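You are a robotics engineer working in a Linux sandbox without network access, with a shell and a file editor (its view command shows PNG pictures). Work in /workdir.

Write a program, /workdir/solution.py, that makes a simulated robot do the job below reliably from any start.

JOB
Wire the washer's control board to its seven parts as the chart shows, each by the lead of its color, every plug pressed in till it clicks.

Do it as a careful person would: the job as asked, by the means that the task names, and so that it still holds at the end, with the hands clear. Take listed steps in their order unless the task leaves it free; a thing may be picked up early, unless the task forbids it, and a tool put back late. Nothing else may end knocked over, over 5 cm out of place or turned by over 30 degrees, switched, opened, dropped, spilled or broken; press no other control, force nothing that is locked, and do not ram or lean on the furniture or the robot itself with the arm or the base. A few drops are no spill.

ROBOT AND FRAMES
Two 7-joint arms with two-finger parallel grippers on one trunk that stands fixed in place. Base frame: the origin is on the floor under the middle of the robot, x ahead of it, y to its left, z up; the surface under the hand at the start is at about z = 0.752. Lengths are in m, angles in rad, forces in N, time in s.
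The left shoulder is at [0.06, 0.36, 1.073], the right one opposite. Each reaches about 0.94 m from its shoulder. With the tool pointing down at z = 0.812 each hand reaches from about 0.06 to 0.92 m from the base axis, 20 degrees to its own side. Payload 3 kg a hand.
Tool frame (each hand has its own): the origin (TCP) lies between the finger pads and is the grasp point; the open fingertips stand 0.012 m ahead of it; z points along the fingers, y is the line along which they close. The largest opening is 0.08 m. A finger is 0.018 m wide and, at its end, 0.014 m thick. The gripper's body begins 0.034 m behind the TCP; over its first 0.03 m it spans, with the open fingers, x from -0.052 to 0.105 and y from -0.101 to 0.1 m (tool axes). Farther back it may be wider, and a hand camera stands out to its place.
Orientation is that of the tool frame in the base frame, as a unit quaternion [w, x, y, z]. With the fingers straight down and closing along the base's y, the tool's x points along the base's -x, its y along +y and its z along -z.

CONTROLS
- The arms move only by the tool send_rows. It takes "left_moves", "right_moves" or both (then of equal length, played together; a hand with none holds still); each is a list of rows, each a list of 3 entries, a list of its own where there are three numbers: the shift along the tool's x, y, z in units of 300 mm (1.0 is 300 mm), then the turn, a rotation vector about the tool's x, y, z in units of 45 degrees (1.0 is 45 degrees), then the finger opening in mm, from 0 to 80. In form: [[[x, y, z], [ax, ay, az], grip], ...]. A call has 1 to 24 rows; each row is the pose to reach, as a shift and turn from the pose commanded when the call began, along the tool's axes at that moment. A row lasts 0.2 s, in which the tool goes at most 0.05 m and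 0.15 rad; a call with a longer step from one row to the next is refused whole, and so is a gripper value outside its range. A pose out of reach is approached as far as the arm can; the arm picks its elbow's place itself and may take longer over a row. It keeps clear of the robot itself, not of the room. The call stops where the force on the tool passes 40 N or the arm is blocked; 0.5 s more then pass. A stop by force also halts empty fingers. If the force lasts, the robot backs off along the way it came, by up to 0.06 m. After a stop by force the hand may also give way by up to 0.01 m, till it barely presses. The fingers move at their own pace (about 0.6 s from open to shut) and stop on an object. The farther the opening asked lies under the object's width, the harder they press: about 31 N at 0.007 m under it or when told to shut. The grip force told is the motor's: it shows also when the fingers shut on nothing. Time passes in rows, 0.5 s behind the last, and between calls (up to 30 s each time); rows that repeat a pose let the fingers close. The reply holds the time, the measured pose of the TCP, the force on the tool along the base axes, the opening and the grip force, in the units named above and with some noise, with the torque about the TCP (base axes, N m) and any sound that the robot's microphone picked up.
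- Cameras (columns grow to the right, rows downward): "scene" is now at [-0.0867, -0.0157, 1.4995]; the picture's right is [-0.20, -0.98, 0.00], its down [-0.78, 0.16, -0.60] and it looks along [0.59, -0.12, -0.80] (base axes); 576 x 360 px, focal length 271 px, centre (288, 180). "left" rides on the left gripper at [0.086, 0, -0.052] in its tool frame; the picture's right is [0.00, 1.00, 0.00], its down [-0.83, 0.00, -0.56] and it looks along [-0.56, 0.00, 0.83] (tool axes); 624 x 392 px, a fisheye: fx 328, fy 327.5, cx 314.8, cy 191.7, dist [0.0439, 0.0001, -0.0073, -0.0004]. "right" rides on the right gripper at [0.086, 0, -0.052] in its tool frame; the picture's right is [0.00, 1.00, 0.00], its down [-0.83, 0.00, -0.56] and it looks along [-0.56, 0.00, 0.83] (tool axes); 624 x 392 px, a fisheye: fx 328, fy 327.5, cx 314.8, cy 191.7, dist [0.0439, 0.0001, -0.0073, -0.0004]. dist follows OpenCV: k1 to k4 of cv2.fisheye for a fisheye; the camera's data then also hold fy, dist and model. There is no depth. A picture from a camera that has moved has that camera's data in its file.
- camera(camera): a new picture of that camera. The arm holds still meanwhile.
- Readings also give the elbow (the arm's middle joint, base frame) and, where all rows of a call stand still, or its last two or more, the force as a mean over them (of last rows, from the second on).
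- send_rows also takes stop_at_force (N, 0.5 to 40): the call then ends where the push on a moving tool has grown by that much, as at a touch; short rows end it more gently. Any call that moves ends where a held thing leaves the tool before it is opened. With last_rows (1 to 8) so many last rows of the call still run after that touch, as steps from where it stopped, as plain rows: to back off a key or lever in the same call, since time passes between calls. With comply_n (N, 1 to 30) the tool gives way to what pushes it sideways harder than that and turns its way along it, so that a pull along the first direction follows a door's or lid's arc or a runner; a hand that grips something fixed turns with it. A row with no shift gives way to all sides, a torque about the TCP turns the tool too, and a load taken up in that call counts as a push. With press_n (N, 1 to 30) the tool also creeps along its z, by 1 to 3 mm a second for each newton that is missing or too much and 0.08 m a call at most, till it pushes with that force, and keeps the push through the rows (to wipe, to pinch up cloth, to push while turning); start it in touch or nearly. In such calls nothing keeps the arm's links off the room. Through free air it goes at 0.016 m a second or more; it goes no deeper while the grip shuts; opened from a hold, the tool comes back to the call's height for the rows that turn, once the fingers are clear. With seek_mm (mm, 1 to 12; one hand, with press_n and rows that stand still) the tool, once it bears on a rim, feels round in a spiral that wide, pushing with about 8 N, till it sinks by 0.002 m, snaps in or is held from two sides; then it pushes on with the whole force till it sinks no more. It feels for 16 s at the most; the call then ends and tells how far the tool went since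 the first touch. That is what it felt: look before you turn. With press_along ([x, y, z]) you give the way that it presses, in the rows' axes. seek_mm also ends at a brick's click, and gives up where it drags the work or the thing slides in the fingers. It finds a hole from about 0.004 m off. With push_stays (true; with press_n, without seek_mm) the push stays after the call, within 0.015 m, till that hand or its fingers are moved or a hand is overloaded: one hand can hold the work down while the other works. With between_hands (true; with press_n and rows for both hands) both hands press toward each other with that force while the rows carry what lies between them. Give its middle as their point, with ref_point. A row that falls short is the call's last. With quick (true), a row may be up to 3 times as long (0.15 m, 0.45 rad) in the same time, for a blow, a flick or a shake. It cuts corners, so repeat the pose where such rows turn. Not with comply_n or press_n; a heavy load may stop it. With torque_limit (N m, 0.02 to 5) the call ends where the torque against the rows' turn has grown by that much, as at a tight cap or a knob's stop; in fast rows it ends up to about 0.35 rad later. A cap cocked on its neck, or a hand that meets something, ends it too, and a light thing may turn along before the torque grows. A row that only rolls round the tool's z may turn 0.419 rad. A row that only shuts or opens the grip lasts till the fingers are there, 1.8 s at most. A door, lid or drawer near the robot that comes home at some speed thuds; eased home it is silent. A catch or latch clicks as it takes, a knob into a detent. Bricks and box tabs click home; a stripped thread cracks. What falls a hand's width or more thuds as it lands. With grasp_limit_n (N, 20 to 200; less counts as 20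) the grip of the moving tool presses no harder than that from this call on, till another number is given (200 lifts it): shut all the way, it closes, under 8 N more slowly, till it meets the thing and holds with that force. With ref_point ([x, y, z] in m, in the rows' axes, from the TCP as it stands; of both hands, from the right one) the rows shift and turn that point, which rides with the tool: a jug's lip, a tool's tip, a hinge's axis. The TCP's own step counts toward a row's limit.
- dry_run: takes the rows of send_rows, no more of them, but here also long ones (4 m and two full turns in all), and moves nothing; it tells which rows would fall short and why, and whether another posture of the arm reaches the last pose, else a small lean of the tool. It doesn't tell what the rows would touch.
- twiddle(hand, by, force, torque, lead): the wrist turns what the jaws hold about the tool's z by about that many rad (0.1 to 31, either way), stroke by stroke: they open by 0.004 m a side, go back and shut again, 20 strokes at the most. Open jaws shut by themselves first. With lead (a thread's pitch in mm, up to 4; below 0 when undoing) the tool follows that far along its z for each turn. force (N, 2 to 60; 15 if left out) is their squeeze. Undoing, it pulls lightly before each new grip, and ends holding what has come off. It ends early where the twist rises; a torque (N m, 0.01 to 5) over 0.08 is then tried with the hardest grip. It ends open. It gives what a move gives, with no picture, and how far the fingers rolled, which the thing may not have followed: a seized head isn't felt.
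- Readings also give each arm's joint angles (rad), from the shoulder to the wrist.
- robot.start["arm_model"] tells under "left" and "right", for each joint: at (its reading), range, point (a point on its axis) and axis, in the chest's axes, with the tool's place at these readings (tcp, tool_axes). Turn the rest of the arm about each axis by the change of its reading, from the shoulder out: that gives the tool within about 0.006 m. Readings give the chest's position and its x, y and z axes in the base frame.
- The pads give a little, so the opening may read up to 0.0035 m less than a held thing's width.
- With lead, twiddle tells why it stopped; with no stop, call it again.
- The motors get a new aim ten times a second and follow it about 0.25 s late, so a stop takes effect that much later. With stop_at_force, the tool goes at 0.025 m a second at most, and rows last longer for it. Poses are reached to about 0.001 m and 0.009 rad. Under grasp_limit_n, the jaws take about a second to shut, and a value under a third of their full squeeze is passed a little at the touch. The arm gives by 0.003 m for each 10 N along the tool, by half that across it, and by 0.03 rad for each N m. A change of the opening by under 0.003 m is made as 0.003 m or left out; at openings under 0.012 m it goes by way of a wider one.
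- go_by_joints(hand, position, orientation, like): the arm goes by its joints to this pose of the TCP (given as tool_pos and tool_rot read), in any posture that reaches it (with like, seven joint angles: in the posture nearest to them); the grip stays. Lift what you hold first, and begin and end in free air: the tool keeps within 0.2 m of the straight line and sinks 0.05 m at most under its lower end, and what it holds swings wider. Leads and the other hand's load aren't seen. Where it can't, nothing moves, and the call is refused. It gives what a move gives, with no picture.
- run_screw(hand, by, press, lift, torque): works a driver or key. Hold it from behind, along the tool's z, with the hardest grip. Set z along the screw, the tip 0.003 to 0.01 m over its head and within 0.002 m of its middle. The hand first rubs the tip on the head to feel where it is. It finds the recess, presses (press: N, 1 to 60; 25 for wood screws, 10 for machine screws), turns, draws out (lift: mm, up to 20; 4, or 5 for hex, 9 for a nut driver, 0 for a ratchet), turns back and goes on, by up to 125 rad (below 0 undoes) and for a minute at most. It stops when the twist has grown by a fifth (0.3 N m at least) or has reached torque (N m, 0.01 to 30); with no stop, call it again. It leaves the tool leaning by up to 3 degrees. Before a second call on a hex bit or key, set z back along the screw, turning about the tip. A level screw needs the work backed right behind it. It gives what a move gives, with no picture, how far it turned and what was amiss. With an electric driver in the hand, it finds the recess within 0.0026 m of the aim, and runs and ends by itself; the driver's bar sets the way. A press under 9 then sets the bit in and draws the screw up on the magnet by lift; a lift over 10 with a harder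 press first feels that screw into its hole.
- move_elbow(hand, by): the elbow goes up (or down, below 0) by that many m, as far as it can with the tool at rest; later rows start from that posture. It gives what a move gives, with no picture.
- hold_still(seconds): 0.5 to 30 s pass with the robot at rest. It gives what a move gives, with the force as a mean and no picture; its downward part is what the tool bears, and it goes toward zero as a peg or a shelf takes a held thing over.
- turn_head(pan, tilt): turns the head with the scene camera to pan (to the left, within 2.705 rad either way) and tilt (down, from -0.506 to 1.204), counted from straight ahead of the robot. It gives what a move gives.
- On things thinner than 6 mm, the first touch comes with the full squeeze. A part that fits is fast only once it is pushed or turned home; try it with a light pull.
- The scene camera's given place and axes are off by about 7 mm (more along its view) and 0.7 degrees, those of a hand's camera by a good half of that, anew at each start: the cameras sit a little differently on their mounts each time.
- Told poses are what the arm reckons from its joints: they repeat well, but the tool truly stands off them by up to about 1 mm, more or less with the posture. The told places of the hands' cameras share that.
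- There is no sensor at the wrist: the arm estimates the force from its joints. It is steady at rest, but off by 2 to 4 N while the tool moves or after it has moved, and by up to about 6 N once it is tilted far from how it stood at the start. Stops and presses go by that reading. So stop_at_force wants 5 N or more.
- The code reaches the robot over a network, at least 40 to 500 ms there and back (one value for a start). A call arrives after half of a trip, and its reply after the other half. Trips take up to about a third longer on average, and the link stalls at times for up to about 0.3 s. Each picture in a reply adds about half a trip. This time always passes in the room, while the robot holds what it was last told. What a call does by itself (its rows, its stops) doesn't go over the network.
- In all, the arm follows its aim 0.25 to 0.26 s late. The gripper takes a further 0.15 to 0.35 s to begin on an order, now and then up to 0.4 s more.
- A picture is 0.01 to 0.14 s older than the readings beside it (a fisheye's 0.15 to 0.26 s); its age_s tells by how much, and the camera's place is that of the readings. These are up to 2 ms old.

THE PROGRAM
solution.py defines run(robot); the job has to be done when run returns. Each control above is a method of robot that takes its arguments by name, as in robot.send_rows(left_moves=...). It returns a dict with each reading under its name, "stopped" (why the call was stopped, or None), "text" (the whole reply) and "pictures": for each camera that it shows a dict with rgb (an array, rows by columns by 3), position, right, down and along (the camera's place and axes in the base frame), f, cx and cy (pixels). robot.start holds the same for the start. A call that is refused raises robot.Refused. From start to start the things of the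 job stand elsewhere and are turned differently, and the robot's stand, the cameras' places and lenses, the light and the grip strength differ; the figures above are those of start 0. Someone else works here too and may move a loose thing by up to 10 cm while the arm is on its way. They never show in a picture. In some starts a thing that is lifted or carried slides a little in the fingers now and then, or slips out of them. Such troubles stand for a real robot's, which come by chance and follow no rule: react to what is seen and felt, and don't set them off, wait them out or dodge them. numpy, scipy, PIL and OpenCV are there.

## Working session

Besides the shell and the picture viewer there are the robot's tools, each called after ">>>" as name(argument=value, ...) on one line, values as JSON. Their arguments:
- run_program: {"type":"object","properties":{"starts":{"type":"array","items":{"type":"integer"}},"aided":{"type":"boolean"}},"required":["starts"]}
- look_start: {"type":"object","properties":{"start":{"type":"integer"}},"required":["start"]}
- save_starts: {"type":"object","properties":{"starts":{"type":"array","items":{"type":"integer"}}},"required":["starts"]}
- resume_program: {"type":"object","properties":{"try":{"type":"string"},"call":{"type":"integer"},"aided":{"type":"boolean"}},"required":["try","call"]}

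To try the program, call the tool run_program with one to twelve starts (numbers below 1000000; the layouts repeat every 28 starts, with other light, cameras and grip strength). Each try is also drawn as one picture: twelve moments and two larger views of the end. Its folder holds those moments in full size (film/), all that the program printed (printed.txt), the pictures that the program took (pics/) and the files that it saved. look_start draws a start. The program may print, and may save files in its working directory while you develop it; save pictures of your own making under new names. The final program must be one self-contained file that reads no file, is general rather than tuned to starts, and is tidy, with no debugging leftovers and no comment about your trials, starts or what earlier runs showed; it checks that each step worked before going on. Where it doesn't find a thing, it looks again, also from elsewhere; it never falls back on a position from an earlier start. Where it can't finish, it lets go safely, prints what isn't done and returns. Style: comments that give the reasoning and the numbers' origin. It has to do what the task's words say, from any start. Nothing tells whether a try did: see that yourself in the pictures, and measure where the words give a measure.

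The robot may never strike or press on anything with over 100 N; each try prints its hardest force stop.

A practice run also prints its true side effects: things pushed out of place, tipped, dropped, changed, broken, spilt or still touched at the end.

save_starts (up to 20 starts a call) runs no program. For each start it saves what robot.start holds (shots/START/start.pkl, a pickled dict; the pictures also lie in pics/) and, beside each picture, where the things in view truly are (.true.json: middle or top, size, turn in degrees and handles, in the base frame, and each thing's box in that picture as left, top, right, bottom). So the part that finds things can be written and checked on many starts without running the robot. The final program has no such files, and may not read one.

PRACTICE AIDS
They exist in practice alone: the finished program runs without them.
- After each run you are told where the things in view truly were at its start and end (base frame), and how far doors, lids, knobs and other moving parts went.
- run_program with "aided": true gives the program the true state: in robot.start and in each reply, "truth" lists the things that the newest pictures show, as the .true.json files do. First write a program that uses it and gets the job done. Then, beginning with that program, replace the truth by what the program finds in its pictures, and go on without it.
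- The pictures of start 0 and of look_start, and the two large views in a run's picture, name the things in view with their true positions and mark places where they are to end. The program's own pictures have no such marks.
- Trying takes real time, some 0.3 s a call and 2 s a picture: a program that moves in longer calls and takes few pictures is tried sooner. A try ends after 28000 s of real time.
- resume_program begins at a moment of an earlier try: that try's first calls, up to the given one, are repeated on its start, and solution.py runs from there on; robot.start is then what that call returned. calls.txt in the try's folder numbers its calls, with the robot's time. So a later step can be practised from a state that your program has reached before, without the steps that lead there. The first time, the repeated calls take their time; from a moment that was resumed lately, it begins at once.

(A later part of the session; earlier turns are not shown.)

>>> run_program(starts=[15,16,19,23,12,9,22,4,17,25,24,26], aided=true)

```text
start 15: the program ran to its end; ended at 1109 s after 592 calls; force stops 0; side effects: wb orange lead is still touched; picture: runs/037_start15/film.png
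truly, at the start (base frame, m): yellow lead middle [0.669, 0.339, 0.743]; yellow plug middle [0.637, 0.241, 0.748], turned -96.0 degrees; yellow plug middle [0.678, 0.236, 0.748], turned -94.0 degrees; red lead middle [0.647, -0.416, 0.743]; red plug middle [0.58, -0.336, 0.748], turned -65.0 degrees; red plug middle [0.618, -0.317, 0.748], turned -66.0 degrees; purple lead middle [0.51, -0.425, 0.743]; purple plug middle [0.484, -0.325, 0.748], turned -87.0 degrees; purple plug middle [0.526, -0.322, 0.748], turned -84.0 degrees; blue lead middle [0.467, 0.358, 0.743]; blue plug middle [0.491, 0.257, 0.748], turned -67.0 degrees; blue plug middle [0.529, 0.275, 0.748], turned -123.0 degrees; green lead middle [0.732, 0.371, 0.743]; green plug middle [0.727, 0.267, 0.748], turned -80.0 degrees; green plug middle [0.769, 0.274, 0.748], turned -84.0 degrees; orange lead middle [0.56, 0.322, 0.743]
truly, at the end (base frame, m): yellow lead middle [0.579, 0.382, 0.754]; yellow plug middle [0.605, 0.257, 0.748], turned -60.0 degrees; yellow plug middle [0.677, 0.377, 0.753], turned -4.0 degrees; red lead middle [0.631, -0.491, 0.747]; red plug middle [0.621, -0.356, 0.748], turned -72.0 degrees; red plug middle [0.515, -0.49, 0.748], turned -26.0 degrees; purple lead middle [0.565, -0.403, 0.781]; purple plug middle [0.595, -0.426, 0.748], turned 167.0 degrees; purple plug middle [0.549, -0.39, 0.748], turned -39.0 degrees; blue lead middle [0.641, 0.401, 0.744]; blue plug middle [0.648, 0.266, 0.748], turned -92.0 degrees; blue plug middle [0.547, 0.369, 0.748], turned -137.0 degrees; green lead middle [0.725, 0.37, 0.743]; green plug middle [0.727, 0.267, 0.748], turned -80.0 degrees; green plug middle [0.769, 0.274, 0.748], turned -114.0 degrees; orange lead middle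 [0.438, 0.43, 1.041]

start 16: the program ran to its end; ended at 874 s after 437 calls; force stops 0; side effects: none; picture: runs/037_start16/film.png
truly, at the start (base frame, m): yellow lead middle [0.6, 0.285, 0.743]; yellow plug middle [0.58, 0.183, 0.748], turned -89.0 degrees; yellow plug middle [0.622, 0.184, 0.748], turned -87.0 degrees; red lead middle [0.61, -0.51, 0.743]; red plug middle [0.553, -0.424, 0.748], turned -71.0 degrees; red plug middle [0.592, -0.408, 0.748], turned -72.0 degrees; purple lead middle [0.415, -0.454, 0.743]; purple plug middle [0.388, -0.354, 0.748], turned -87.0 degrees; purple plug middle [0.43, -0.351, 0.748], turned -84.0 degrees; blue lead middle [0.443, 0.296, 0.743]; blue plug middle [0.408, 0.198, 0.748], turned -100.0 degrees; blue plug middle [0.449, 0.192, 0.748], turned -97.0 degrees; green lead middle [0.695, 0.293, 0.743]; green plug middle [0.692, 0.189, 0.748], turned -78.0 degrees; green plug middle [0.733, 0.196, 0.748], turned -83.0 degrees; orange lead middle [0.534, 0.305, 0.743]
truly, at the end (base frame, m): yellow lead middle [0.562, 0.33, 0.756]; yellow plug middle [0.545, 0.254, 0.748], turned -15.0 degrees; yellow plug middle [0.569, 0.222, 0.748], turned -36.0 degrees; red lead middle [0.577, -0.506, 0.749]; red plug middle [0.596, -0.39, 0.749], turned -80.0 degrees; red plug middle [0.585, -0.455, 0.748], turned -77.0 degrees; purple lead middle [0.576, -0.536, 0.768]; purple plug middle [0.591, -0.425, 0.749], turned 11.0 degrees; purple plug middle [0.587, -0.493, 0.748], turned -89.0 degrees; blue lead middle [0.624, 0.361, 0.749]; blue plug middle [0.604, 0.236, 0.748], turned -65.0 degrees; blue plug middle [0.663, 0.308, 0.748], turned 105.0 degrees; green lead middle [0.577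, 0.298, 0.756]; green plug middle [0.539, 0.208, 0.75], turned -103.0 degrees; green plug middle [0.613, 0.221, 0.762], turned -66.0 degrees; orange lead middle [0.53, 0.312, 0.756]

start 19: the program ran to its end; ended at 1076 s after 504 calls; force stops 0; side effects: none; picture: runs/037_start19/film.png
truly, at the start (base frame, m): yellow lead middle [0.57, 0.269, 0.743]; yellow plug middle [0.582, 0.166, 0.748], turned -71.0 degrees; yellow plug middle [0.622, 0.18, 0.748], turned -69.0 degrees; red lead middle [0.523, -0.481, 0.743]; red plug middle [0.527, -0.377, 0.748], turned -106.0 degrees; red plug middle [0.568, -0.387, 0.748], turned -107.0 degrees; purple lead middle [0.412, -0.441, 0.743]; purple plug middle [0.394, -0.338, 0.748], turned -91.0 degrees; purple plug middle [0.436, -0.339, 0.748], turned -88.0 degrees; blue lead middle [0.43, 0.315, 0.743]; blue plug middle [0.426, 0.211, 0.748], turned -83.0 degrees; blue plug middle [0.467, 0.218, 0.748], turned -58.0 degrees; green lead middle [0.719, 0.278, 0.743]; green plug middle [0.682, 0.181, 0.748], turned -98.0 degrees; green plug middle [0.723, 0.174, 0.748], turned -102.0 degrees; orange lead middle [0.478, 0.264, 0.745]
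truly, at the end (base frame, m): yellow lead middle [0.554, 0.261, 0.743]; yellow plug middle [0.583, 0.164, 0.748], turned -55.0 degrees; yellow plug middle [0.623, 0.18, 0.748], turned -76.0 degrees; red lead middle [0.707, -0.402, 0.745]; red plug middle [0.645, -0.383, 0.752], turned 7.0 degrees; red plug middle [0.603, -0.366, 0.748], turned -42.0 degrees; purple lead middle [0.626, -0.524, 0.749]; purple plug middle [0.695, -0.474, 0.751], turned -89.0 degrees; purple plug middle [0.579, -0.503, 0.749], turned 6.0 degrees; blue lead middle [0.647, 0.326, 0.754]; blue plug middle [0.616, 0.236, 0.749], turned -74.0 degrees; blue plug middle [0.664, 0.241, 0.748], turned -156.0 degrees; green lead middle [0.698, 0.34, 0.745]; green plug middle [0.586, 0.336, 0.748], turned 16.0 degrees; green plug middle [0.62, 0.366, 0.749], turned -164.0 degrees; orange lead middle [0.555, 0.371, 0.753]

start 23: the program ran to its end; ended at 1137 s after 536 calls; force stops 0; side effects: none; picture: runs/037_start23/film.png
truly, at the start (base frame, m): yellow lead middle [0.488, 0.339, 0.745]; yellow plug middle [0.495, 0.24, 0.748], turned -92.0 degrees; yellow plug middle [0.535, 0.243, 0.748], turned 92.0 degrees; red lead middle [0.441, -0.447, 0.743]; red plug middle [0.423, -0.345, 0.748], turned -94.0 degrees; red plug middle [0.465, -0.346, 0.748], turned -95.0 degrees; purple lead middle [0.304, -0.419, 0.743]; purple plug middle [0.306, -0.316, 0.748], turned -103.0 degrees; purple plug middle [0.347, -0.325, 0.748], turned -99.0 degrees; blue lead middle [0.326, 0.231, 0.743]; blue plug middle [0.289, 0.134, 0.748], turned -102.0 degrees; blue plug middle [0.33, 0.127, 0.748], turned -99.0 degrees; green lead middle [0.656, 0.319, 0.743]; green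 plug middle [0.629, 0.219, 0.748], turned -92.0 degrees; green plug middle [0.67, 0.216, 0.748], turned -96.0 degrees; orange lead middle [0.432, 0.342, 0.744]
truly, at the end (base frame, m): yellow lead middle [0.496, 0.401, 0.745]; yellow plug middle [0.534, 0.264, 0.748], turned -117.0 degrees; yellow plug middle [0.558, 0.401, 0.748], turned 130.0 degrees; red lead middle [0.548, -0.452, 0.771]; red plug middle [0.519, -0.39, 0.748], turned 2.0 degrees; red plug middle [0.482, -0.358, 0.749], turned 34.0 degrees; purple lead middle [0.451, -0.474, 0.749]; purple plug middle [0.567, -0.444, 0.748], turned 41.0 degrees; purple plug middle [0.46, -0.362, 0.754], turned -89.0 degrees; blue lead middle [0.463, 0.372, 0.751]; blue plug middle [0.457, 0.293, 0.748], turned -127.0 degrees; blue plug middle [0.531, 0.34, 0.748], turned 157.0 degrees; green lead middle [0.425, 0.343, 0.76]; green plug middle [0.484, 0.229, 0.748], turned 96.0 degrees; green plug middle [0.398, 0.275, 0.748], turned -102.0 degrees; orange lead middle [0.431, 0.353, 0.756]

start 12: the program ran to its end; ended at 1042 s after 513 calls; force stops 0; side effects: none; picture: runs/037_start12/film.png
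truly, at the start (base frame, m): yellow lead middle [0.662, 0.325, 0.744]; yellow plug middle [0.635, 0.229, 0.748], turned -74.0 degrees; yellow plug middle [0.677, 0.219, 0.748], turned -52.0 degrees; red lead middle [0.654, -0.475, 0.745]; red plug middle [0.583, -0.397, 0.748], turned -58.0 degrees; red plug middle [0.62, -0.379, 0.748], turned -63.0 degrees; purple lead middle [0.491, -0.483, 0.743]; purple plug middle [0.459, -0.384, 0.748], turned -84.0 degrees; purple plug middle [0.501, -0.38, 0.748], turned -81.0 degrees; blue lead middle [0.467, 0.281, 0.743]; blue plug middle [0.438, 0.182, 0.748], turned -98.0 degrees; blue plug middle [0.479, 0.178, 0.748], turned -94.0 degrees; green lead middle [0.7, 0.335, 0.744]; green plug middle [0.721, 0.233, 0.748], turned -69.0 degrees; green plug middle [0.753, 0.247, 0.748], turned -52.0 degrees; orange lead middle [0.548, 0.292, 0.743]
truly, at the end (base frame, m): yellow lead middle [0.662, 0.325, 0.744]; yellow plug middle [0.635, 0.229, 0.748], turned -74.0 degrees; yellow plug middle [0.677, 0.219, 0.748], turned -52.0 degrees; red lead middle [0.63, -0.008, 0.811]; red plug middle [0.555, -0.058, 0.784], turned 0.0 degrees; red plug middle [0.71, 0.024, 0.804], turned -180.0 degrees; purple lead middle [0.633, -0.038, 0.817]; purple plug middle [0.71, -0.038, 0.804], turned -180.0 degrees; purple plug middle [0.555, 0.026, 0.784], turned 180.0 degrees; blue lead middle [0.467, 0.281, 0.743]; blue plug middle [0.438, 0.182, 0.748], turned -98.0 degrees; blue plug middle [0.479, 0.178, 0.748], turned -94.0 degrees; green lead middle [0.7, 0.335, 0.744]; green plug middle [0.721, 0.233, 0.748], turned -69.0 degrees; green plug middle [0.753, 0.247, 0.748], turned -52.0 degrees; orange lead middle [0.548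, 0.292, 0.743]
['orange', 'yellow', 'green', 'blue'] 3

start 9: the program ran to its end; ended at 1067 s after 536 calls; force stops 0; side effects: none; picture: runs/037_start9/film.png
truly, at the start (base frame, m): yellow lead middle [0.642, 0.315, 0.743]; yellow plug middle [0.595, 0.223, 0.748], turned -105.0 degrees; yellow plug middle [0.635, 0.212, 0.748], turned -103.0 degrees; red lead middle [0.57, -0.489, 0.743]; red plug middle [0.56, -0.386, 0.748], turned -99.0 degrees; red plug middle [0.602, -0.391, 0.748], turned -100.0 degrees; purple lead middle [0.459, -0.424, 0.743]; purple plug middle [0.399, -0.339, 0.748], turned -66.0 degrees; purple plug middle [0.437, -0.322, 0.748], turned -63.0 degrees; blue lead middle [0.391, 0.288, 0.743]; blue plug middle [0.399, 0.184, 0.748], turned -77.0 degrees; blue plug middle [0.439, 0.195, 0.748], turned -74.0 degrees; green lead middle [0.721, 0.315, 0.743]; green plug middle [0.699, 0.214, 0.748], turned -89.0 degrees; green plug middle [0.741, 0.213, 0.748], turned -93.0 degrees; orange lead middle [0.507, 0.319, 0.743]
truly, at the end (base frame, m): yellow lead middle [0.642, 0.315, 0.743]; yellow plug middle [0.595, 0.223, 0.748], turned -105.0 degrees; yellow plug middle [0.635, 0.212, 0.748], turned -103.0 degrees; red lead middle [0.599, -0.047, 0.806]; red plug middle [0.505, -0.058, 0.784], turned 0.0 degrees; red plug middle [0.66, 0.024, 0.804], turned -180.0 degrees; purple lead middle [0.59, 0.027, 0.806]; purple plug middle [0.66, -0.038, 0.804], turned -180.0 degrees; purple plug middle [0.505, 0.026, 0.784], turned 0.0 degrees; blue lead middle [0.391, 0.288, 0.743]; blue plug middle [0.399, 0.184, 0.748], turned -77.0 degrees; blue plug middle [0.439, 0.195, 0.748], turned -74.0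 degrees; green lead middle [0.721, 0.315, 0.743]; green plug middle [0.699, 0.214, 0.748], turned -89.0 degrees; green plug middle [0.741, 0.213, 0.748], turned -93.0 degrees; orange lead middle [0.507, 0.319, 0.743]
['orange', 'yellow', 'green', 'blue'] 3

start 22: the program ran to its end; ended at 1196 s after 670 calls; force stops 0; side effects: none; picture: runs/037_start22/film.png
truly, at the start (base frame, m): yellow lead middle [0.722, 0.302, 0.743]; yellow plug middle [0.683, 0.206, 0.748], turned -100.0 degrees; yellow plug middle [0.725, 0.199, 0.748], turned -98.0 degrees; red lead middle [0.625, -0.491, 0.743]; red plug middle [0.622, -0.387, 0.748], turned -103.0 degrees; red plug middle [0.664, -0.395, 0.748], turned -104.0 degrees; purple lead middle [0.556, -0.515, 0.743]; purple plug middle [0.542, -0.412, 0.748], turned -94.0 degrees; purple plug middle [0.584, -0.414, 0.748], turned -91.0 degrees; blue lead middle [0.512, 0.309, 0.743]; blue plug middle [0.489, 0.208, 0.748], turned -94.0 degrees; blue plug middle [0.531, 0.207, 0.748], turned -90.0 degrees; green lead middle [0.884, 0.261, 0.743]; green plug middle [0.853, 0.162, 0.748], turned -95.0 degrees; green plug middle [0.894, 0.158, 0.748], turned -99.0 degrees; orange lead middle [0.6, 0.299, 0.743]
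truly, at the end (base frame, m): yellow lead middle [0.681, 0.048, 0.869]; yellow plug middle [0.605, -0.016, 0.784], turned -179.0 degrees; yellow plug middle [0.76, 0.086, 0.804], turned -180.0 degrees; red lead middle [0.625, -0.491, 0.743]; red plug middle [0.622, -0.387, 0.748], turned -103.0 degrees; red plug middle [0.664, -0.395, 0.748], turned -104.0 degrees; purple lead middle [0.556, -0.515, 0.743]; purple plug middle [0.542, -0.412, 0.748], turned -94.0 degrees; purple plug middle [0.584, -0.414, 0.748], turned -91.0 degrees; blue lead middle [0.699, -0.121, 0.799]; blue plug middle [0.605, -0.142, 0.784], turned 180.0 degrees; blue plug middle [0.76, -0.1, 0.804], turned 180.0 degrees; green lead middle [0.671, -0.15, 0.819]; green plug middle [0.605, -0.226, 0.784], turned 0.0 degrees; green plug middle [0.76, -0.162, 0.804], turned 0.0 degrees; orange lead middle [0.707, -0.127, 0.835]
['red', 'purple', 'black'] 4

start 4: the program ran to its end; ended at 1273 s after 670 calls; force stops 0; side effects: none; picture: runs/037_start4/film.png
truly, at the start (base frame, m): yellow lead middle [0.461, 0.43, 0.743]; yellow plug middle [0.442, 0.328, 0.748], turned -88.0 degrees; yellow plug middle [0.484, 0.329, 0.748], turned -86.0 degrees; red lead middle [0.39, -0.33, 0.743]; red plug middle [0.386, -0.226, 0.748], turned -101.0 degrees; red plug middle [0.427, -0.232, 0.748], turned -103.0 degrees; purple lead middle [0.309, -0.33, 0.743]; purple plug middle [0.295, -0.228, 0.748], turned -94.0 degrees; purple plug middle [0.337, -0.23, 0.748], turned -91.0 degrees; blue lead middle [0.324, 0.434, 0.744]; blue plug middle [0.265, 0.35, 0.748], turned -146.0 degrees; blue plug middle [0.303, 0.332, 0.748], turned -129.0 degrees; green lead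 middle [0.58, 0.415, 0.743]; green plug middle [0.532, 0.323, 0.748], turned -104.0 degrees; green plug middle [0.573, 0.311, 0.748], turned -108.0 degrees; orange lead middle [0.367, 0.438, 0.744]
truly, at the end (base frame, m): yellow lead middle [0.445, 0.15, 0.818]; yellow plug middle [0.51, 0.236, 0.804], turned 0.0 degrees; yellow plug middle [0.356, 0.134, 0.784], turned 180.0 degrees; red lead middle [0.39, -0.33, 0.743]; red plug middle [0.386, -0.226, 0.748], turned -101.0 degrees; red plug middle [0.427, -0.232, 0.748], turned -103.0 degrees; purple lead middle [0.309, -0.33, 0.743]; purple plug middle [0.295, -0.228, 0.748], turned -94.0 degrees; purple plug middle [0.337, -0.23, 0.748], turned -91.0 degrees; blue lead middle [0.436, 0.065, 0.817]; blue plug middle [0.51, 0.05, 0.804], turned 179.0 degrees; blue plug middle [0.355, 0.008, 0.784], turned 0.0 degrees; green lead middle [0.426, -0.012, 0.803]; green plug middle [0.355, -0.076, 0.784], turned 180.0 degrees; green plug middle [0.51, -0.012, 0.804], turned 0.0 degrees; orange lead middle [0.412, -0.041, 0.824]
['red', 'purple', 'black'] 4

start 17: the program ran to its end; ended at 1854 s after 1058 calls; force stops 0; side effects: none; picture: runs/037_start17/film.png
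truly, at the start (base frame, m): yellow lead middle [0.572, 0.305, 0.744]; yellow plug middle [0.543, 0.205, 0.748], turned -71.0 degrees; yellow plug middle [0.586, 0.203, 0.748], turned -95.0 degrees; red lead middle [0.497, -0.516, 0.744]; red plug middle [0.508, -0.414, 0.748], turned -107.0 degrees; red plug middle [0.547, -0.423, 0.748], turned -127.0 degrees; purple lead middle [0.443, -0.489, 0.744]; purple plug middle [0.401, -0.393, 0.748], turned 133.0 degrees; purple plug middle [0.442, -0.385, 0.748], turned -170.0 degrees; blue lead middle [0.377, 0.272, 0.743]; blue plug middle [0.368, 0.169, 0.748], turned -86.0 degrees; blue plug middle [0.41, 0.174, 0.748], turned -83.0 degrees; green lead middle [0.611, 0.288, 0.744]; green plug middle [0.634, 0.186, 0.748], turned -116.0 degrees; green plug middle [0.671, 0.204, 0.748], turned -147.0 degrees; orange lead middle [0.477, 0.304, 0.743]
truly, at the end (base frame, m): yellow lead middle [0.521, 0.058, 0.8]; yellow plug middle [0.455, -0.016, 0.784], turned 180.0 degrees; yellow plug middle [0.61, 0.086, 0.804], turned 0.0 degrees; red lead middle [0.521, 0.017, 0.805]; red plug middle [0.61, 0.024, 0.804], turned -180.0 degrees; red plug middle [0.454, -0.058, 0.785], turned 0.0 degrees; purple lead middle [0.546, -0.008, 0.868]; purple plug middle [0.61, -0.038, 0.804], turned 180.0 degrees; purple plug middle [0.455, 0.026, 0.784], turned 0.0 degrees; blue lead middle [0.527, -0.083, 0.809]; blue plug middle [0.455, -0.142, 0.784], turned -179.0 degrees; blue plug middle [0.61, -0.1, 0.804], turned 0.0 degrees; green lead middle [0.52, -0.151, 0.826]; green plug middle [0.455, -0.226, 0.784], turned 180.0 degrees; green plug middle [0.61, -0.162, 0.804], turned 0.0 degrees; orange lead middle [0.549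, -0.145, 0.803]
All seven leads are plugged in.
Steps that failed on the way: 3. Plugs that slipped from the fingers: 2. Touches of an arm on the room: 0.

start 25: the program ran to its end; ended at 1499 s after 887 calls; force stops 0; side effects: none; picture: runs/037_start25/film.png
truly, at the start (base frame, m): yellow lead middle [0.554, 0.388, 0.743]; yellow plug middle [0.528, 0.288, 0.748], turned -92.0 degrees; yellow plug middle [0.57, 0.286, 0.748], turned -90.0 degrees; red lead middle [0.558, -0.4, 0.743]; red plug middle [0.51, -0.308, 0.748], turned -77.0 degrees; red plug middle [0.551, -0.297, 0.748], turned -78.0 degrees; purple lead middle [0.447, -0.372, 0.743]; purple plug middle [0.423, -0.271, 0.748], turned -89.0 degrees; purple plug middle [0.465, -0.27, 0.748], turned -85.0 degrees; blue lead middle [0.34, 0.366, 0.743]; blue plug middle [0.347, 0.263, 0.748], turned -78.0 degrees; blue plug middle [0.388, 0.274, 0.748], turned -74.0 degrees; green lead middle [0.69, 0.407, 0.743]; green plug middle [0.643, 0.315, 0.748], turned -104.0 degrees; green plug middle [0.684, 0.304, 0.748], turned -108.0 degrees; orange lead middle [0.479, 0.39, 0.743]
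truly, at the end (base frame, m): yellow lead middle [0.549, 0.109, 0.808]; yellow plug middle [0.61, 0.186, 0.804], turned 0.0 degrees; yellow plug middle [0.455, 0.084, 0.784], turned -180.0 degrees; red lead middle [0.515, 0.114, 0.828]; red plug middle [0.61, 0.124, 0.804], turned 180.0 degrees; red plug middle [0.455, 0.042, 0.784], turned 0.0 degrees; purple lead middle [0.53, 0.056, 0.816]; purple plug middle [0.455, 0.126, 0.784], turned 0.0 degrees; purple plug middle [0.61, 0.062, 0.804], turned -180.0 degrees; blue lead middle [0.523, 0.016, 0.816]; blue plug middle [0.455, -0.042, 0.784], turned -180.0 degrees; blue plug middle [0.61, 0.0, 0.804], turned 0.0 degrees; green lead middle [0.525, -0.062, 0.804]; green plug middle [0.455, -0.126, 0.784], turned -179.0 degrees; green plug middle [0.61, -0.062, 0.804], turned 0.0 degrees; orange lead middle [0.552, -0.04, 0.811]
All seven leads are plugged in.
Steps that failed on the way: 2. Plugs that slipped from the fingers: 0. Touches of an arm on the room: 0.

start 24: the program ran to its end; ended at 2486 s after 1103 calls; force stops 0; side effects: pressed on workroom window with the arm or base; picture: runs/037_start24/film.png
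truly, at the start (base frame, m): yellow lead middle [0.5, 0.26, 0.743]; yellow plug middle [0.478, 0.158, 0.748], turned -90.0 degrees; yellow plug middle [0.52, 0.158, 0.748], turned -88.0 degrees; red lead middle [0.481, -0.528, 0.743]; red plug middle [0.46, -0.426, 0.748], turned -92.0 degrees; red plug middle [0.502, -0.426, 0.748], turned -93.0 degrees; purple lead middle [0.293, -0.499, 0.743]; purple plug middle [0.317, -0.398, 0.748], turned -113.0 degrees; purple plug middle [0.355, -0.415, 0.748], turned -111.0 degrees; blue lead middle [0.335, 0.237, 0.743]; blue plug middle [0.309, 0.137, 0.748], turned -96.0 degrees; blue plug middle [0.351, 0.134, 0.748], turned -92.0 degrees; green lead middle [0.719, 0.192, 0.743]; green plug middle [0.662, 0.105, 0.748], turned -111.0 degrees; green plug middle [0.7, 0.089, 0.748], turned -115.0 degrees; orange lead middle [0.41, 0.269, 0.743]
truly, at the end (base frame, m): yellow lead middle [0.498, -0.043, 0.809]; yellow plug middle [0.56, 0.036, 0.804], turned 1.0 degrees; yellow plug middle [0.405, -0.066, 0.784], turned -180.0 degrees; red lead middle [0.47, -0.032, 0.812]; red plug middle [0.56, -0.026, 0.804], turned 180.0 degrees; red plug middle [0.405, -0.108, 0.784], turned 0.0 degrees; purple lead middle [0.47, -0.092, 0.819]; purple plug middle [0.405, -0.024, 0.784], turned 0.0 degrees; purple plug middle [0.56, -0.088, 0.804], turned -179.0 degrees; blue lead middle [0.496, -0.2, 0.808]; blue plug middle [0.56, -0.15, 0.804], turned 0.0 degrees; blue plug middle [0.405, -0.192, 0.784], turned -180.0 degrees; green lead middle [0.494, -0.272, 0.807]; green plug middle [0.56, -0.212, 0.804], turned 1.0 degrees; green plug middle [0.405, -0.276, 0.784], turned 180.0 degrees; orange lead middle [0.478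, -0.228, 0.799]
Not done: these leads are not plugged in at both ends: black
Steps that failed on the way: 13. Plugs that slipped from the fingers: 0. Touches of an arm on the room: 73.

start 26: the program ran to its end; ended at 1570 s after 892 calls; force stops 0; side effects: none; picture: runs/037_start26/film.png
truly, at the start (base frame, m): yellow lead middle [0.647, 0.417, 0.743]; yellow plug middle [0.63, 0.314, 0.748], turned -87.0 degrees; yellow plug middle [0.672, 0.316, 0.748], turned -85.0 degrees; red lead middle [0.565, -0.395, 0.743]; red plug middle [0.582, -0.293, 0.748], turned -114.0 degrees; red plug middle [0.621, -0.308, 0.748], turned -115.0 degrees; purple lead middle [0.507, -0.373, 0.743]; purple plug middle [0.49, -0.27, 0.748], turned -92.0 degrees; purple plug middle [0.532, -0.272, 0.748], turned -89.0 degrees; blue lead middle [0.456, 0.394, 0.743]; blue plug middle [0.439, 0.292, 0.748], turned -90.0 degrees; blue plug middle [0.481, 0.293, 0.748], turned -87.0 degrees; green lead middle [0.805, 0.364, 0.743]; green plug middle [0.811, 0.261, 0.748], turned -74.0 degrees; green plug middle [0.851, 0.271, 0.748], turned -78.0 degrees; orange lead middle [0.577, 0.403, 0.743]
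truly, at the end (base frame, m): yellow lead middle [0.615, 0.162, 0.815]; yellow plug middle [0.555, 0.084, 0.784], turned -180.0 degrees; yellow plug middle [0.71, 0.186, 0.804], turned 0.0 degrees; red lead middle [0.652, 0.041, 0.843]; red plug middle [0.555, 0.042, 0.784], turned 0.0 degrees; red plug middle [0.71, 0.123, 0.804], turned 180.0 degrees; purple lead middle [0.649, 0.134, 0.834]; purple plug middle [0.71, 0.062, 0.806], turned 180.0 degrees; purple plug middle [0.555, 0.126, 0.784], turned 0.0 degrees; blue lead middle [0.647, -0.048, 0.812]; blue plug middle [0.71, 0.0, 0.804], turned 0.0 degrees; blue plug middle [0.555, -0.042, 0.784], turned 180.0 degrees; green lead middle [0.638, -0.092, 0.807]; green plug middle [0.555, -0.126, 0.784], turned 0.0 degrees; green plug middle [0.71, -0.062, 0.804], turned 0.0 degrees; orange lead middle [0.656, -0.033, 0.819]
All seven leads are plugged in.
Steps that failed on the way: 3. Plugs that slipped from the fingers: 0. Touches of an arm on the room: 0.
```

```bash
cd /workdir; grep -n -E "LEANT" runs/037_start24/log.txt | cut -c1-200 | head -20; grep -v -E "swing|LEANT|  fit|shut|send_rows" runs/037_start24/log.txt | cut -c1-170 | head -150
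```

```text
414:1795.3 #983    LEANT send_rows  of: [5.411, -1.222]
424:1796.3 #984    LEANT go_by_joints 39, -0.3501, 1.3828]
430:1797.5 #985    LEANT go_by_joints 39, -0.3501, 1.3828]
496:1829.1 #1014    LEANT send_rows s z of: [5.934, 0.0]
506:1830.8 #1015    LEANT go_by_joints 43, -0.3499, 1.3829]
512:1831.6 #1016    LEANT send_rows  of: [3.316, -4.363]
521:1842.8 #1017    LEANT go_by_joints 43, -0.3499, 1.3829]
527:1852.0 #1018    LEANT send_rows s z of: [5.934, 0.0]
534:1861.7 #1019    LEANT go_by_joints 43, -0.3499, 1.3829]
540:1872.4 #1020    LEANT send_rows s z of: [5.934, 0.0]
548:1891.3 #1021    LEANT send_rows  of: [3.316, -4.363]
555:1895.8 #1022    LEANT go_by_joints 0429, -0.351, 1.383]
563:1905.5 #1023    LEANT go_by_joints 41, -0.3508, 1.3829]
569:1910.9 #1024    LEANT send_rows s z of: [5.934, 0.0]
575:1912.0 #1025    LEANT go_by_joints 41, -0.3508, 1.3829]
581:1912.9 #1026    LEANT send_rows s z of: [5.934, 0.0]
592:1913.9 #1027    LEANT go_by_joints 41, -0.3508, 1.3829]
598:1923.6 #1028    LEANT send_rows s z of: [5.934, 0.0]
609:1933.8 #1029    LEANT go_by_joints 41, -0.3508, 1.3829]
615:1944.0 #1030    LEANT send_rows s z of: [5.934, 0.0]
   0.0 #0 layout 24
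   0.0 #0 survey
   4.8 #2 holes 14.0
   8.5 #4 holes 14.0
  63.9 #40 calibrate [ 0.4046 -0.1502  0.7396  0.0021]
  71.4 #43 fetch right black True
  83.9 #51    cable 176 22 None
  94.8 #57    cable 1029 1190 (array([ 0.2272, -0.404 ,  0.007 ]), array([-0.9745, -0.2246,  0.    ]), array([ 0.0581, -0.2522, -0.9659]), 20)
 107.3 #61    play right miss [0.  0.2 7.6] [-0.002 -0.001 -0.002]
 108.6 #62    play right miss [0.1 0.2 7.6] [ 0.001 -0.    -0.002]
 142.2 #73 GAP
 161.1 #86 lying ('left', 0.08, 0.33) [(0.0, 'orange', [0.428, 0.175, 4.698]), (0.0, 'orange', [0.386, 0.176, 4.716]), (0.0, 'yellow', [0.478, 0.164, 4.716]), (0.0, 'yell
 161.1 #86 plan ('orange', array([0.4276, 0.1747, 4.6975]), array([0.006 , 0.0166, 0.7854])) dry runs 0
 161.1 #86 pick left orange [0.4276 0.1747 4.6975] [0.006  0.0166 0.7854]
 161.1 #86 take left orange [0.4276 0.1747 4.6975]
 185.0 #100 wire orange
 185.0 #100 straighten left orange [0.48   0.0898 1.26  ]
 207.0 #116 catch right orange
 242.7 #136 insert left orange
 263.0 #147    play left miss [ 0.2 -0.  10.1] [ 0.002  0.    -0.   ]
 271.0 #151 straighten right orange [ 0.4796 -0.12    0.9986]
 303.0 #170 insert right orange
 328.6 #181    play right miss [ 0.3 -0.6 12.5] [ 0.004  0.002 -0.002]
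 358.4 #198 lying ('left', 0.08, 0.33) [(0.0, 'yellow', [0.478, 0.165, 4.719]), (0.0, 'yellow', [0.52, 0.165, 4.724]), (0.0, 'blue', [0.35, 0.14, 4.627]), (0.0, 'blue', [
 358.4 #198 plan ('yellow', array([0.478 , 0.1647, 4.7186]), array([0.006 , 0.0166, 0.7854])) dry runs 0
 358.4 #198 pick left yellow [0.478  0.1647 4.7186] [0.006  0.0166 0.7854]
 358.4 #198 take left yellow [0.478  0.1647 4.7186]
 381.6 #211 wire yellow
 381.6 #211 straighten left yellow [0.48   0.0898 1.26  ]
 403.5 #227 catch right yellow
 435.2 #246 insert left yellow
 447.3 #251    play left miss [ 0.5 -0.6 11.8] [0.002 0.004 0.004]
 457.2 #256 straighten right yellow [0.4792 0.066  1.0182]
 484.0 #274 insert right yellow
 505.3 #285    play right miss [ 0.1 -0.  15.2] [ 0.004 -0.002  0.002]
 506.5 #286    play right miss [ 0.   0.1 15.2] [ 0.004 -0.002  0.002]
 520.8 #290  TROUBLE in insert : the plug did not click
 520.8 #290 insert right yellow
 526.3 #294    play right miss [ 0.1 -0.5  6.1] [-0.004 -0.002  0.004]
 527.4 #295    play right miss [ 0.3 -0.   6.1] [ 0.002 -0.002 -0.004]
 533.3 #299    play right miss [ 0.  -0.7 15.4] [ 0.002 -0.002 -0.004]
 534.4 #300    play right miss [ 0.1 -0.3 15.3] [ 0.002  0.    -0.004]
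 547.8 #304  TROUBLE in insert : the plug did not click
 553.7 #308 straighten right yellow [0.4792 0.066  1.0182]
 576.2 #324 insert right yellow
 595.8 #333    play right miss [0.6 0.1 7.3] [-0.006 -0.     0.002]
 618.1 #344 lying ('left', 0.08, 0.33) [(0.0, 'blue', [0.35, 0.14, 4.632]), (0.0, 'blue', [0.309, 0.143, 4.638])]
 618.1 #344 plan ('blue', array([0.3502, 0.1404, 4.632 ]), array([0.006 , 0.0166, 0.7854])) dry runs 0
 618.1 #344 pick left blue [0.3502 0.1404 4.632 ] [0.006  0.0166 0.7854]
 618.1 #344 take left blue [0.3502 0.1404 4.632 ]
 645.2 #358 wire blue
 645.2 #358 straighten left blue [0.48   0.0898 1.26  ]
 666.1 #373 catch right blue
 704.6 #397 insert left blue
 724.5 #408    play left miss [-0.1  0.1  8.7] [0.002 0.004 0.006]
 736.3 #412 straighten right blue [ 0.4797 -0.162   0.9986]
 767.2 #431 insert right blue
 792.5 #442    play right miss [-0.1 -0.5 10.1] [-0.     0.002 -0.002]
 814.2 #454 lying ('left', 0.08, 0.33) []
 814.2 #454 plan None dry runs 0
 826.2 #462 lying ('right', 0.08, -0.33) [(0.0, 'red', [0.46, -0.433, 1.558]), (0.0, 'red', [0.502, -0.432, 1.571]), (0.0, 'purple', [0.352, -0.421, 1.176]), (0.0, 'purpl
 826.2 #462 plan ('red', array([ 0.4603, -0.4328,  1.5579]), array([0.006 , 0.0166, 0.7854])) dry runs 0
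 826.2 #462 pick right red [ 0.4603 -0.4328  1.5579] [0.006  0.0166 0.7854]
 826.2 #462 take right red [ 0.4603 -0.4328  1.5579]
 849.1 #474 wire red
 849.1 #474 straighten right red [ 0.48 -0.27  1.26]
 870.6 #489 catch left red
 911.5 #516 insert right red
 927.4 #524    play right miss [ 0.4 -0.5  6.9] [ 0.004  0.    -0.   ]
 941.0 #528 straighten left red [ 0.4794 -0.056   1.0182]
 965.6 #544 insert left red
 983.5 #552    play left miss [ 0.3  0.4 11. ] [-0.     0.002  0.006]
1002.4 #564 lying ('right', 0.08, -0.33) [(0.0, 'purple', [0.351, -0.422, 1.174]), (0.0, 'purple', [0.313, -0.404, 1.157])]
1002.4 #564 plan ('purple', array([ 0.3515, -0.4218,  1.1741]), array([0.006 , 0.0166, 0.7854])) dry runs 0
1002.4 #564 pick right purple [ 0.3515 -0.4218  1.1741] [0.006  0.0166 0.7854]
1002.4 #564 take right purple [ 0.3515 -0.4218  1.1741]
1026.8 #576 wire purple
1026.8 #576 straighten right purple [ 0.48 -0.27  1.26]
1049.2 #592 catch left purple
1093.4 #621 insert right purple
1111.9 #631    play right miss [ 0.9 -0.4 10.6] [-0.002 -0.    -0.   ]
1119.9 #635 straighten left purple [ 0.4796 -0.118   1.0182]
1147.9 #651 insert left purple
1166.4 #659    play left miss [-0.4 -0.   8.3] [-0.002  0.006  0.002]
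1190.1 #671 lying ('right', 0.08, -0.33) []
1190.1 #671 plan None dry runs 0
1193.2 #672 inspect
1209.8 #682 wire green
1212.0 #684 fetch left green True
1225.6 #692    cable 0 9144 None
1236.2 #698    cable 14 11 None
1241.2 #700 fetch right green True
1253.8 #708    cable 0 6513 None
1265.3 #714    cable 0 0 None
1271.2 #716 wire black
1273.3 #718 fetch left black True
1286.9 #726    cable 1083 7745 (array([0.2502, 0.2645, 0.0082]), array([ 0.9004, -0.4351,  0.    ]), array([ 0.1126,  0.233 , -0.9659]), 20)
1295.5 #729    play left miss [ 0.7 -0.7 22.5] [-0.001  0.     0.003]
1296.8 #730    play left miss [ 0.4 -0.3 22.5] [ 0.001 -0.     0.003]
1298.2 #731  TROUBLE in fetch : something lies in the fingers' way
1305.4 #734 fetch left black True
1318.9 #742    cable 1029 7801 (array([0.2691, 0.2893, 0.0105]), array([ 0.535 , -0.8449,  0.    ]), array([ 0.,  0., -1.]), 21)
1335.3 #749    play left miss [0.  0.2 2.2] [ 0.001  0.002 -0.003]
1341.2 #752    play left miss [  -0.3   -0.2 -248.5] [ 0.     0.    -0.003]
1353.5 #755 lay_down left
1381.9 #768 lying ('left', 0.0, 0.2) [(0.0, 'green', [0.517, 0.159, 4.95]), (0.0, 'green', [0.548, 0.269, 0.846])]
1381.9 #768 plan ('green', array([0.5173, 0.1587, 4.9501]), array([0.006 , 0.0166, 0.7854])) dry runs 0
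1381.9 #768 pick left green [0.5173 0.1587 4.9501] [0.006  0.0166 0.7854]
1381.9 #768 take left green [0.5173 0.1587 4.9501]
1407.3 #781 wire green
1407.3 #781 straighten left green [0.48   0.0898 1.26  ]
1430.8 #798 catch right green
1456.0 #812 insert left green
1468.8 #817    play left miss [-0.1 -0.   7.6] [-0.004 -0.004 -0.006]
1477.8 #821 straighten right green [ 0.4798 -0.246   0.9986]
1506.4 #841 insert right green
1532.1 #852    play right miss [ 0.5 -0.6  8.2] [-0.002 -0.    -0.002]
1557.6 #864 lying ('left', 0.0, 0.2) []
1557.6 #864 plan None dry runs 0
1563.5 #868 lying ('right', 0.0, -0.2) []
1563.5 #868 plan None dry runs 0
1566.0 #869 inspect
1585.7 #882 wire black
1587.8 #884 fetch right black True
1600.5 #892    cable 270 8447 (array([ 0.0737, -0.0792,  0.021 ]), array([-0.2229,  0.9748,  0.    ]), array([ 0.,  0., -1.]), 20)
1608.6 #895    play right miss [0.4 0.4 3.9] [ 0.    -0.002  0.004]
1609.7 #896    play right miss [ 0.3 -0.2  4. ] [0.003 0.006 0.004]
1618.0 #899    play right miss [  -0.8    1.  -175.4] [-0.002 -0.002 -0.004]
1619.3 #900    play right miss [  -1.6    1.3 -173.2] [-0.002 -0.002 -0.004]
1634.8 #904    play right miss [-0.1  0.4  3.8] [-0.004  0.004 -0.002]
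1636.0 #905    play right miss [ 0.  -0.   3.7] [ 0.004  0.    -0.004]
1637.5 #906  TROUBLE in fetch : the cable does not come freely
1641.9 #908 fetch right black True
1654.7 #916    cable 384 8634 None
1665.4 #922    cable 0 0 None
1670.4 #924 fetch left black True
1684.0 #932    cable 533 7943 (array([ 0.0718, -0.0413,  0.0276]), array([-0.5058,  0.8626,  0.    ]), array([ 0.,  0., -1.]), 30)
1692.3 #935    play left miss [ 0.2 -0.5  5. ] [ 0.001 -0.002  0.006]
1693.8 #936    play left miss [ 0.2 -0.6  4.9] [-0.001  0.002 -0.002]
1696.8 #938  TROUBLE in fetch : the cable was missed
1703.5 #941 fetch left black True
1717.0 #949    cable 842 7501 (array([ 0.0856, -0.0361,  0.0255]), array([-0.5342,  0.8454,  0.    ]), array([ 0.,  0., -1.]), 30)
1742.3 #957 lay_down left
1769.7 #971 lying ('left', 0.15, 0.45) [(0.0, 'black', [0.41, 0.165, 6.125]), (0.0, 'black', [0.524, 0.269, 0.53])]
1769.7 #971 plan ('black', array([0.4096, 0.1654, 6.125 ]), array([0.006 , 0.0166, 0.7854])) dry runs 0
1769.7 #971 pick left black [0.4096 0.1654 6.125 ] [0.006  0.0166 0.7854]
1769.7 #971 take left black [0.4096 0.1654 6.125 ]
the left upper arm leant on something, up to 12 N
chest position: [0.0001, -0.0, 1.0728]
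chest axes: [[1.0, 0.0, -0.0003], [0.0, 1.0, 0.0001], [0.0003, -0.0001, 1.0]]
```

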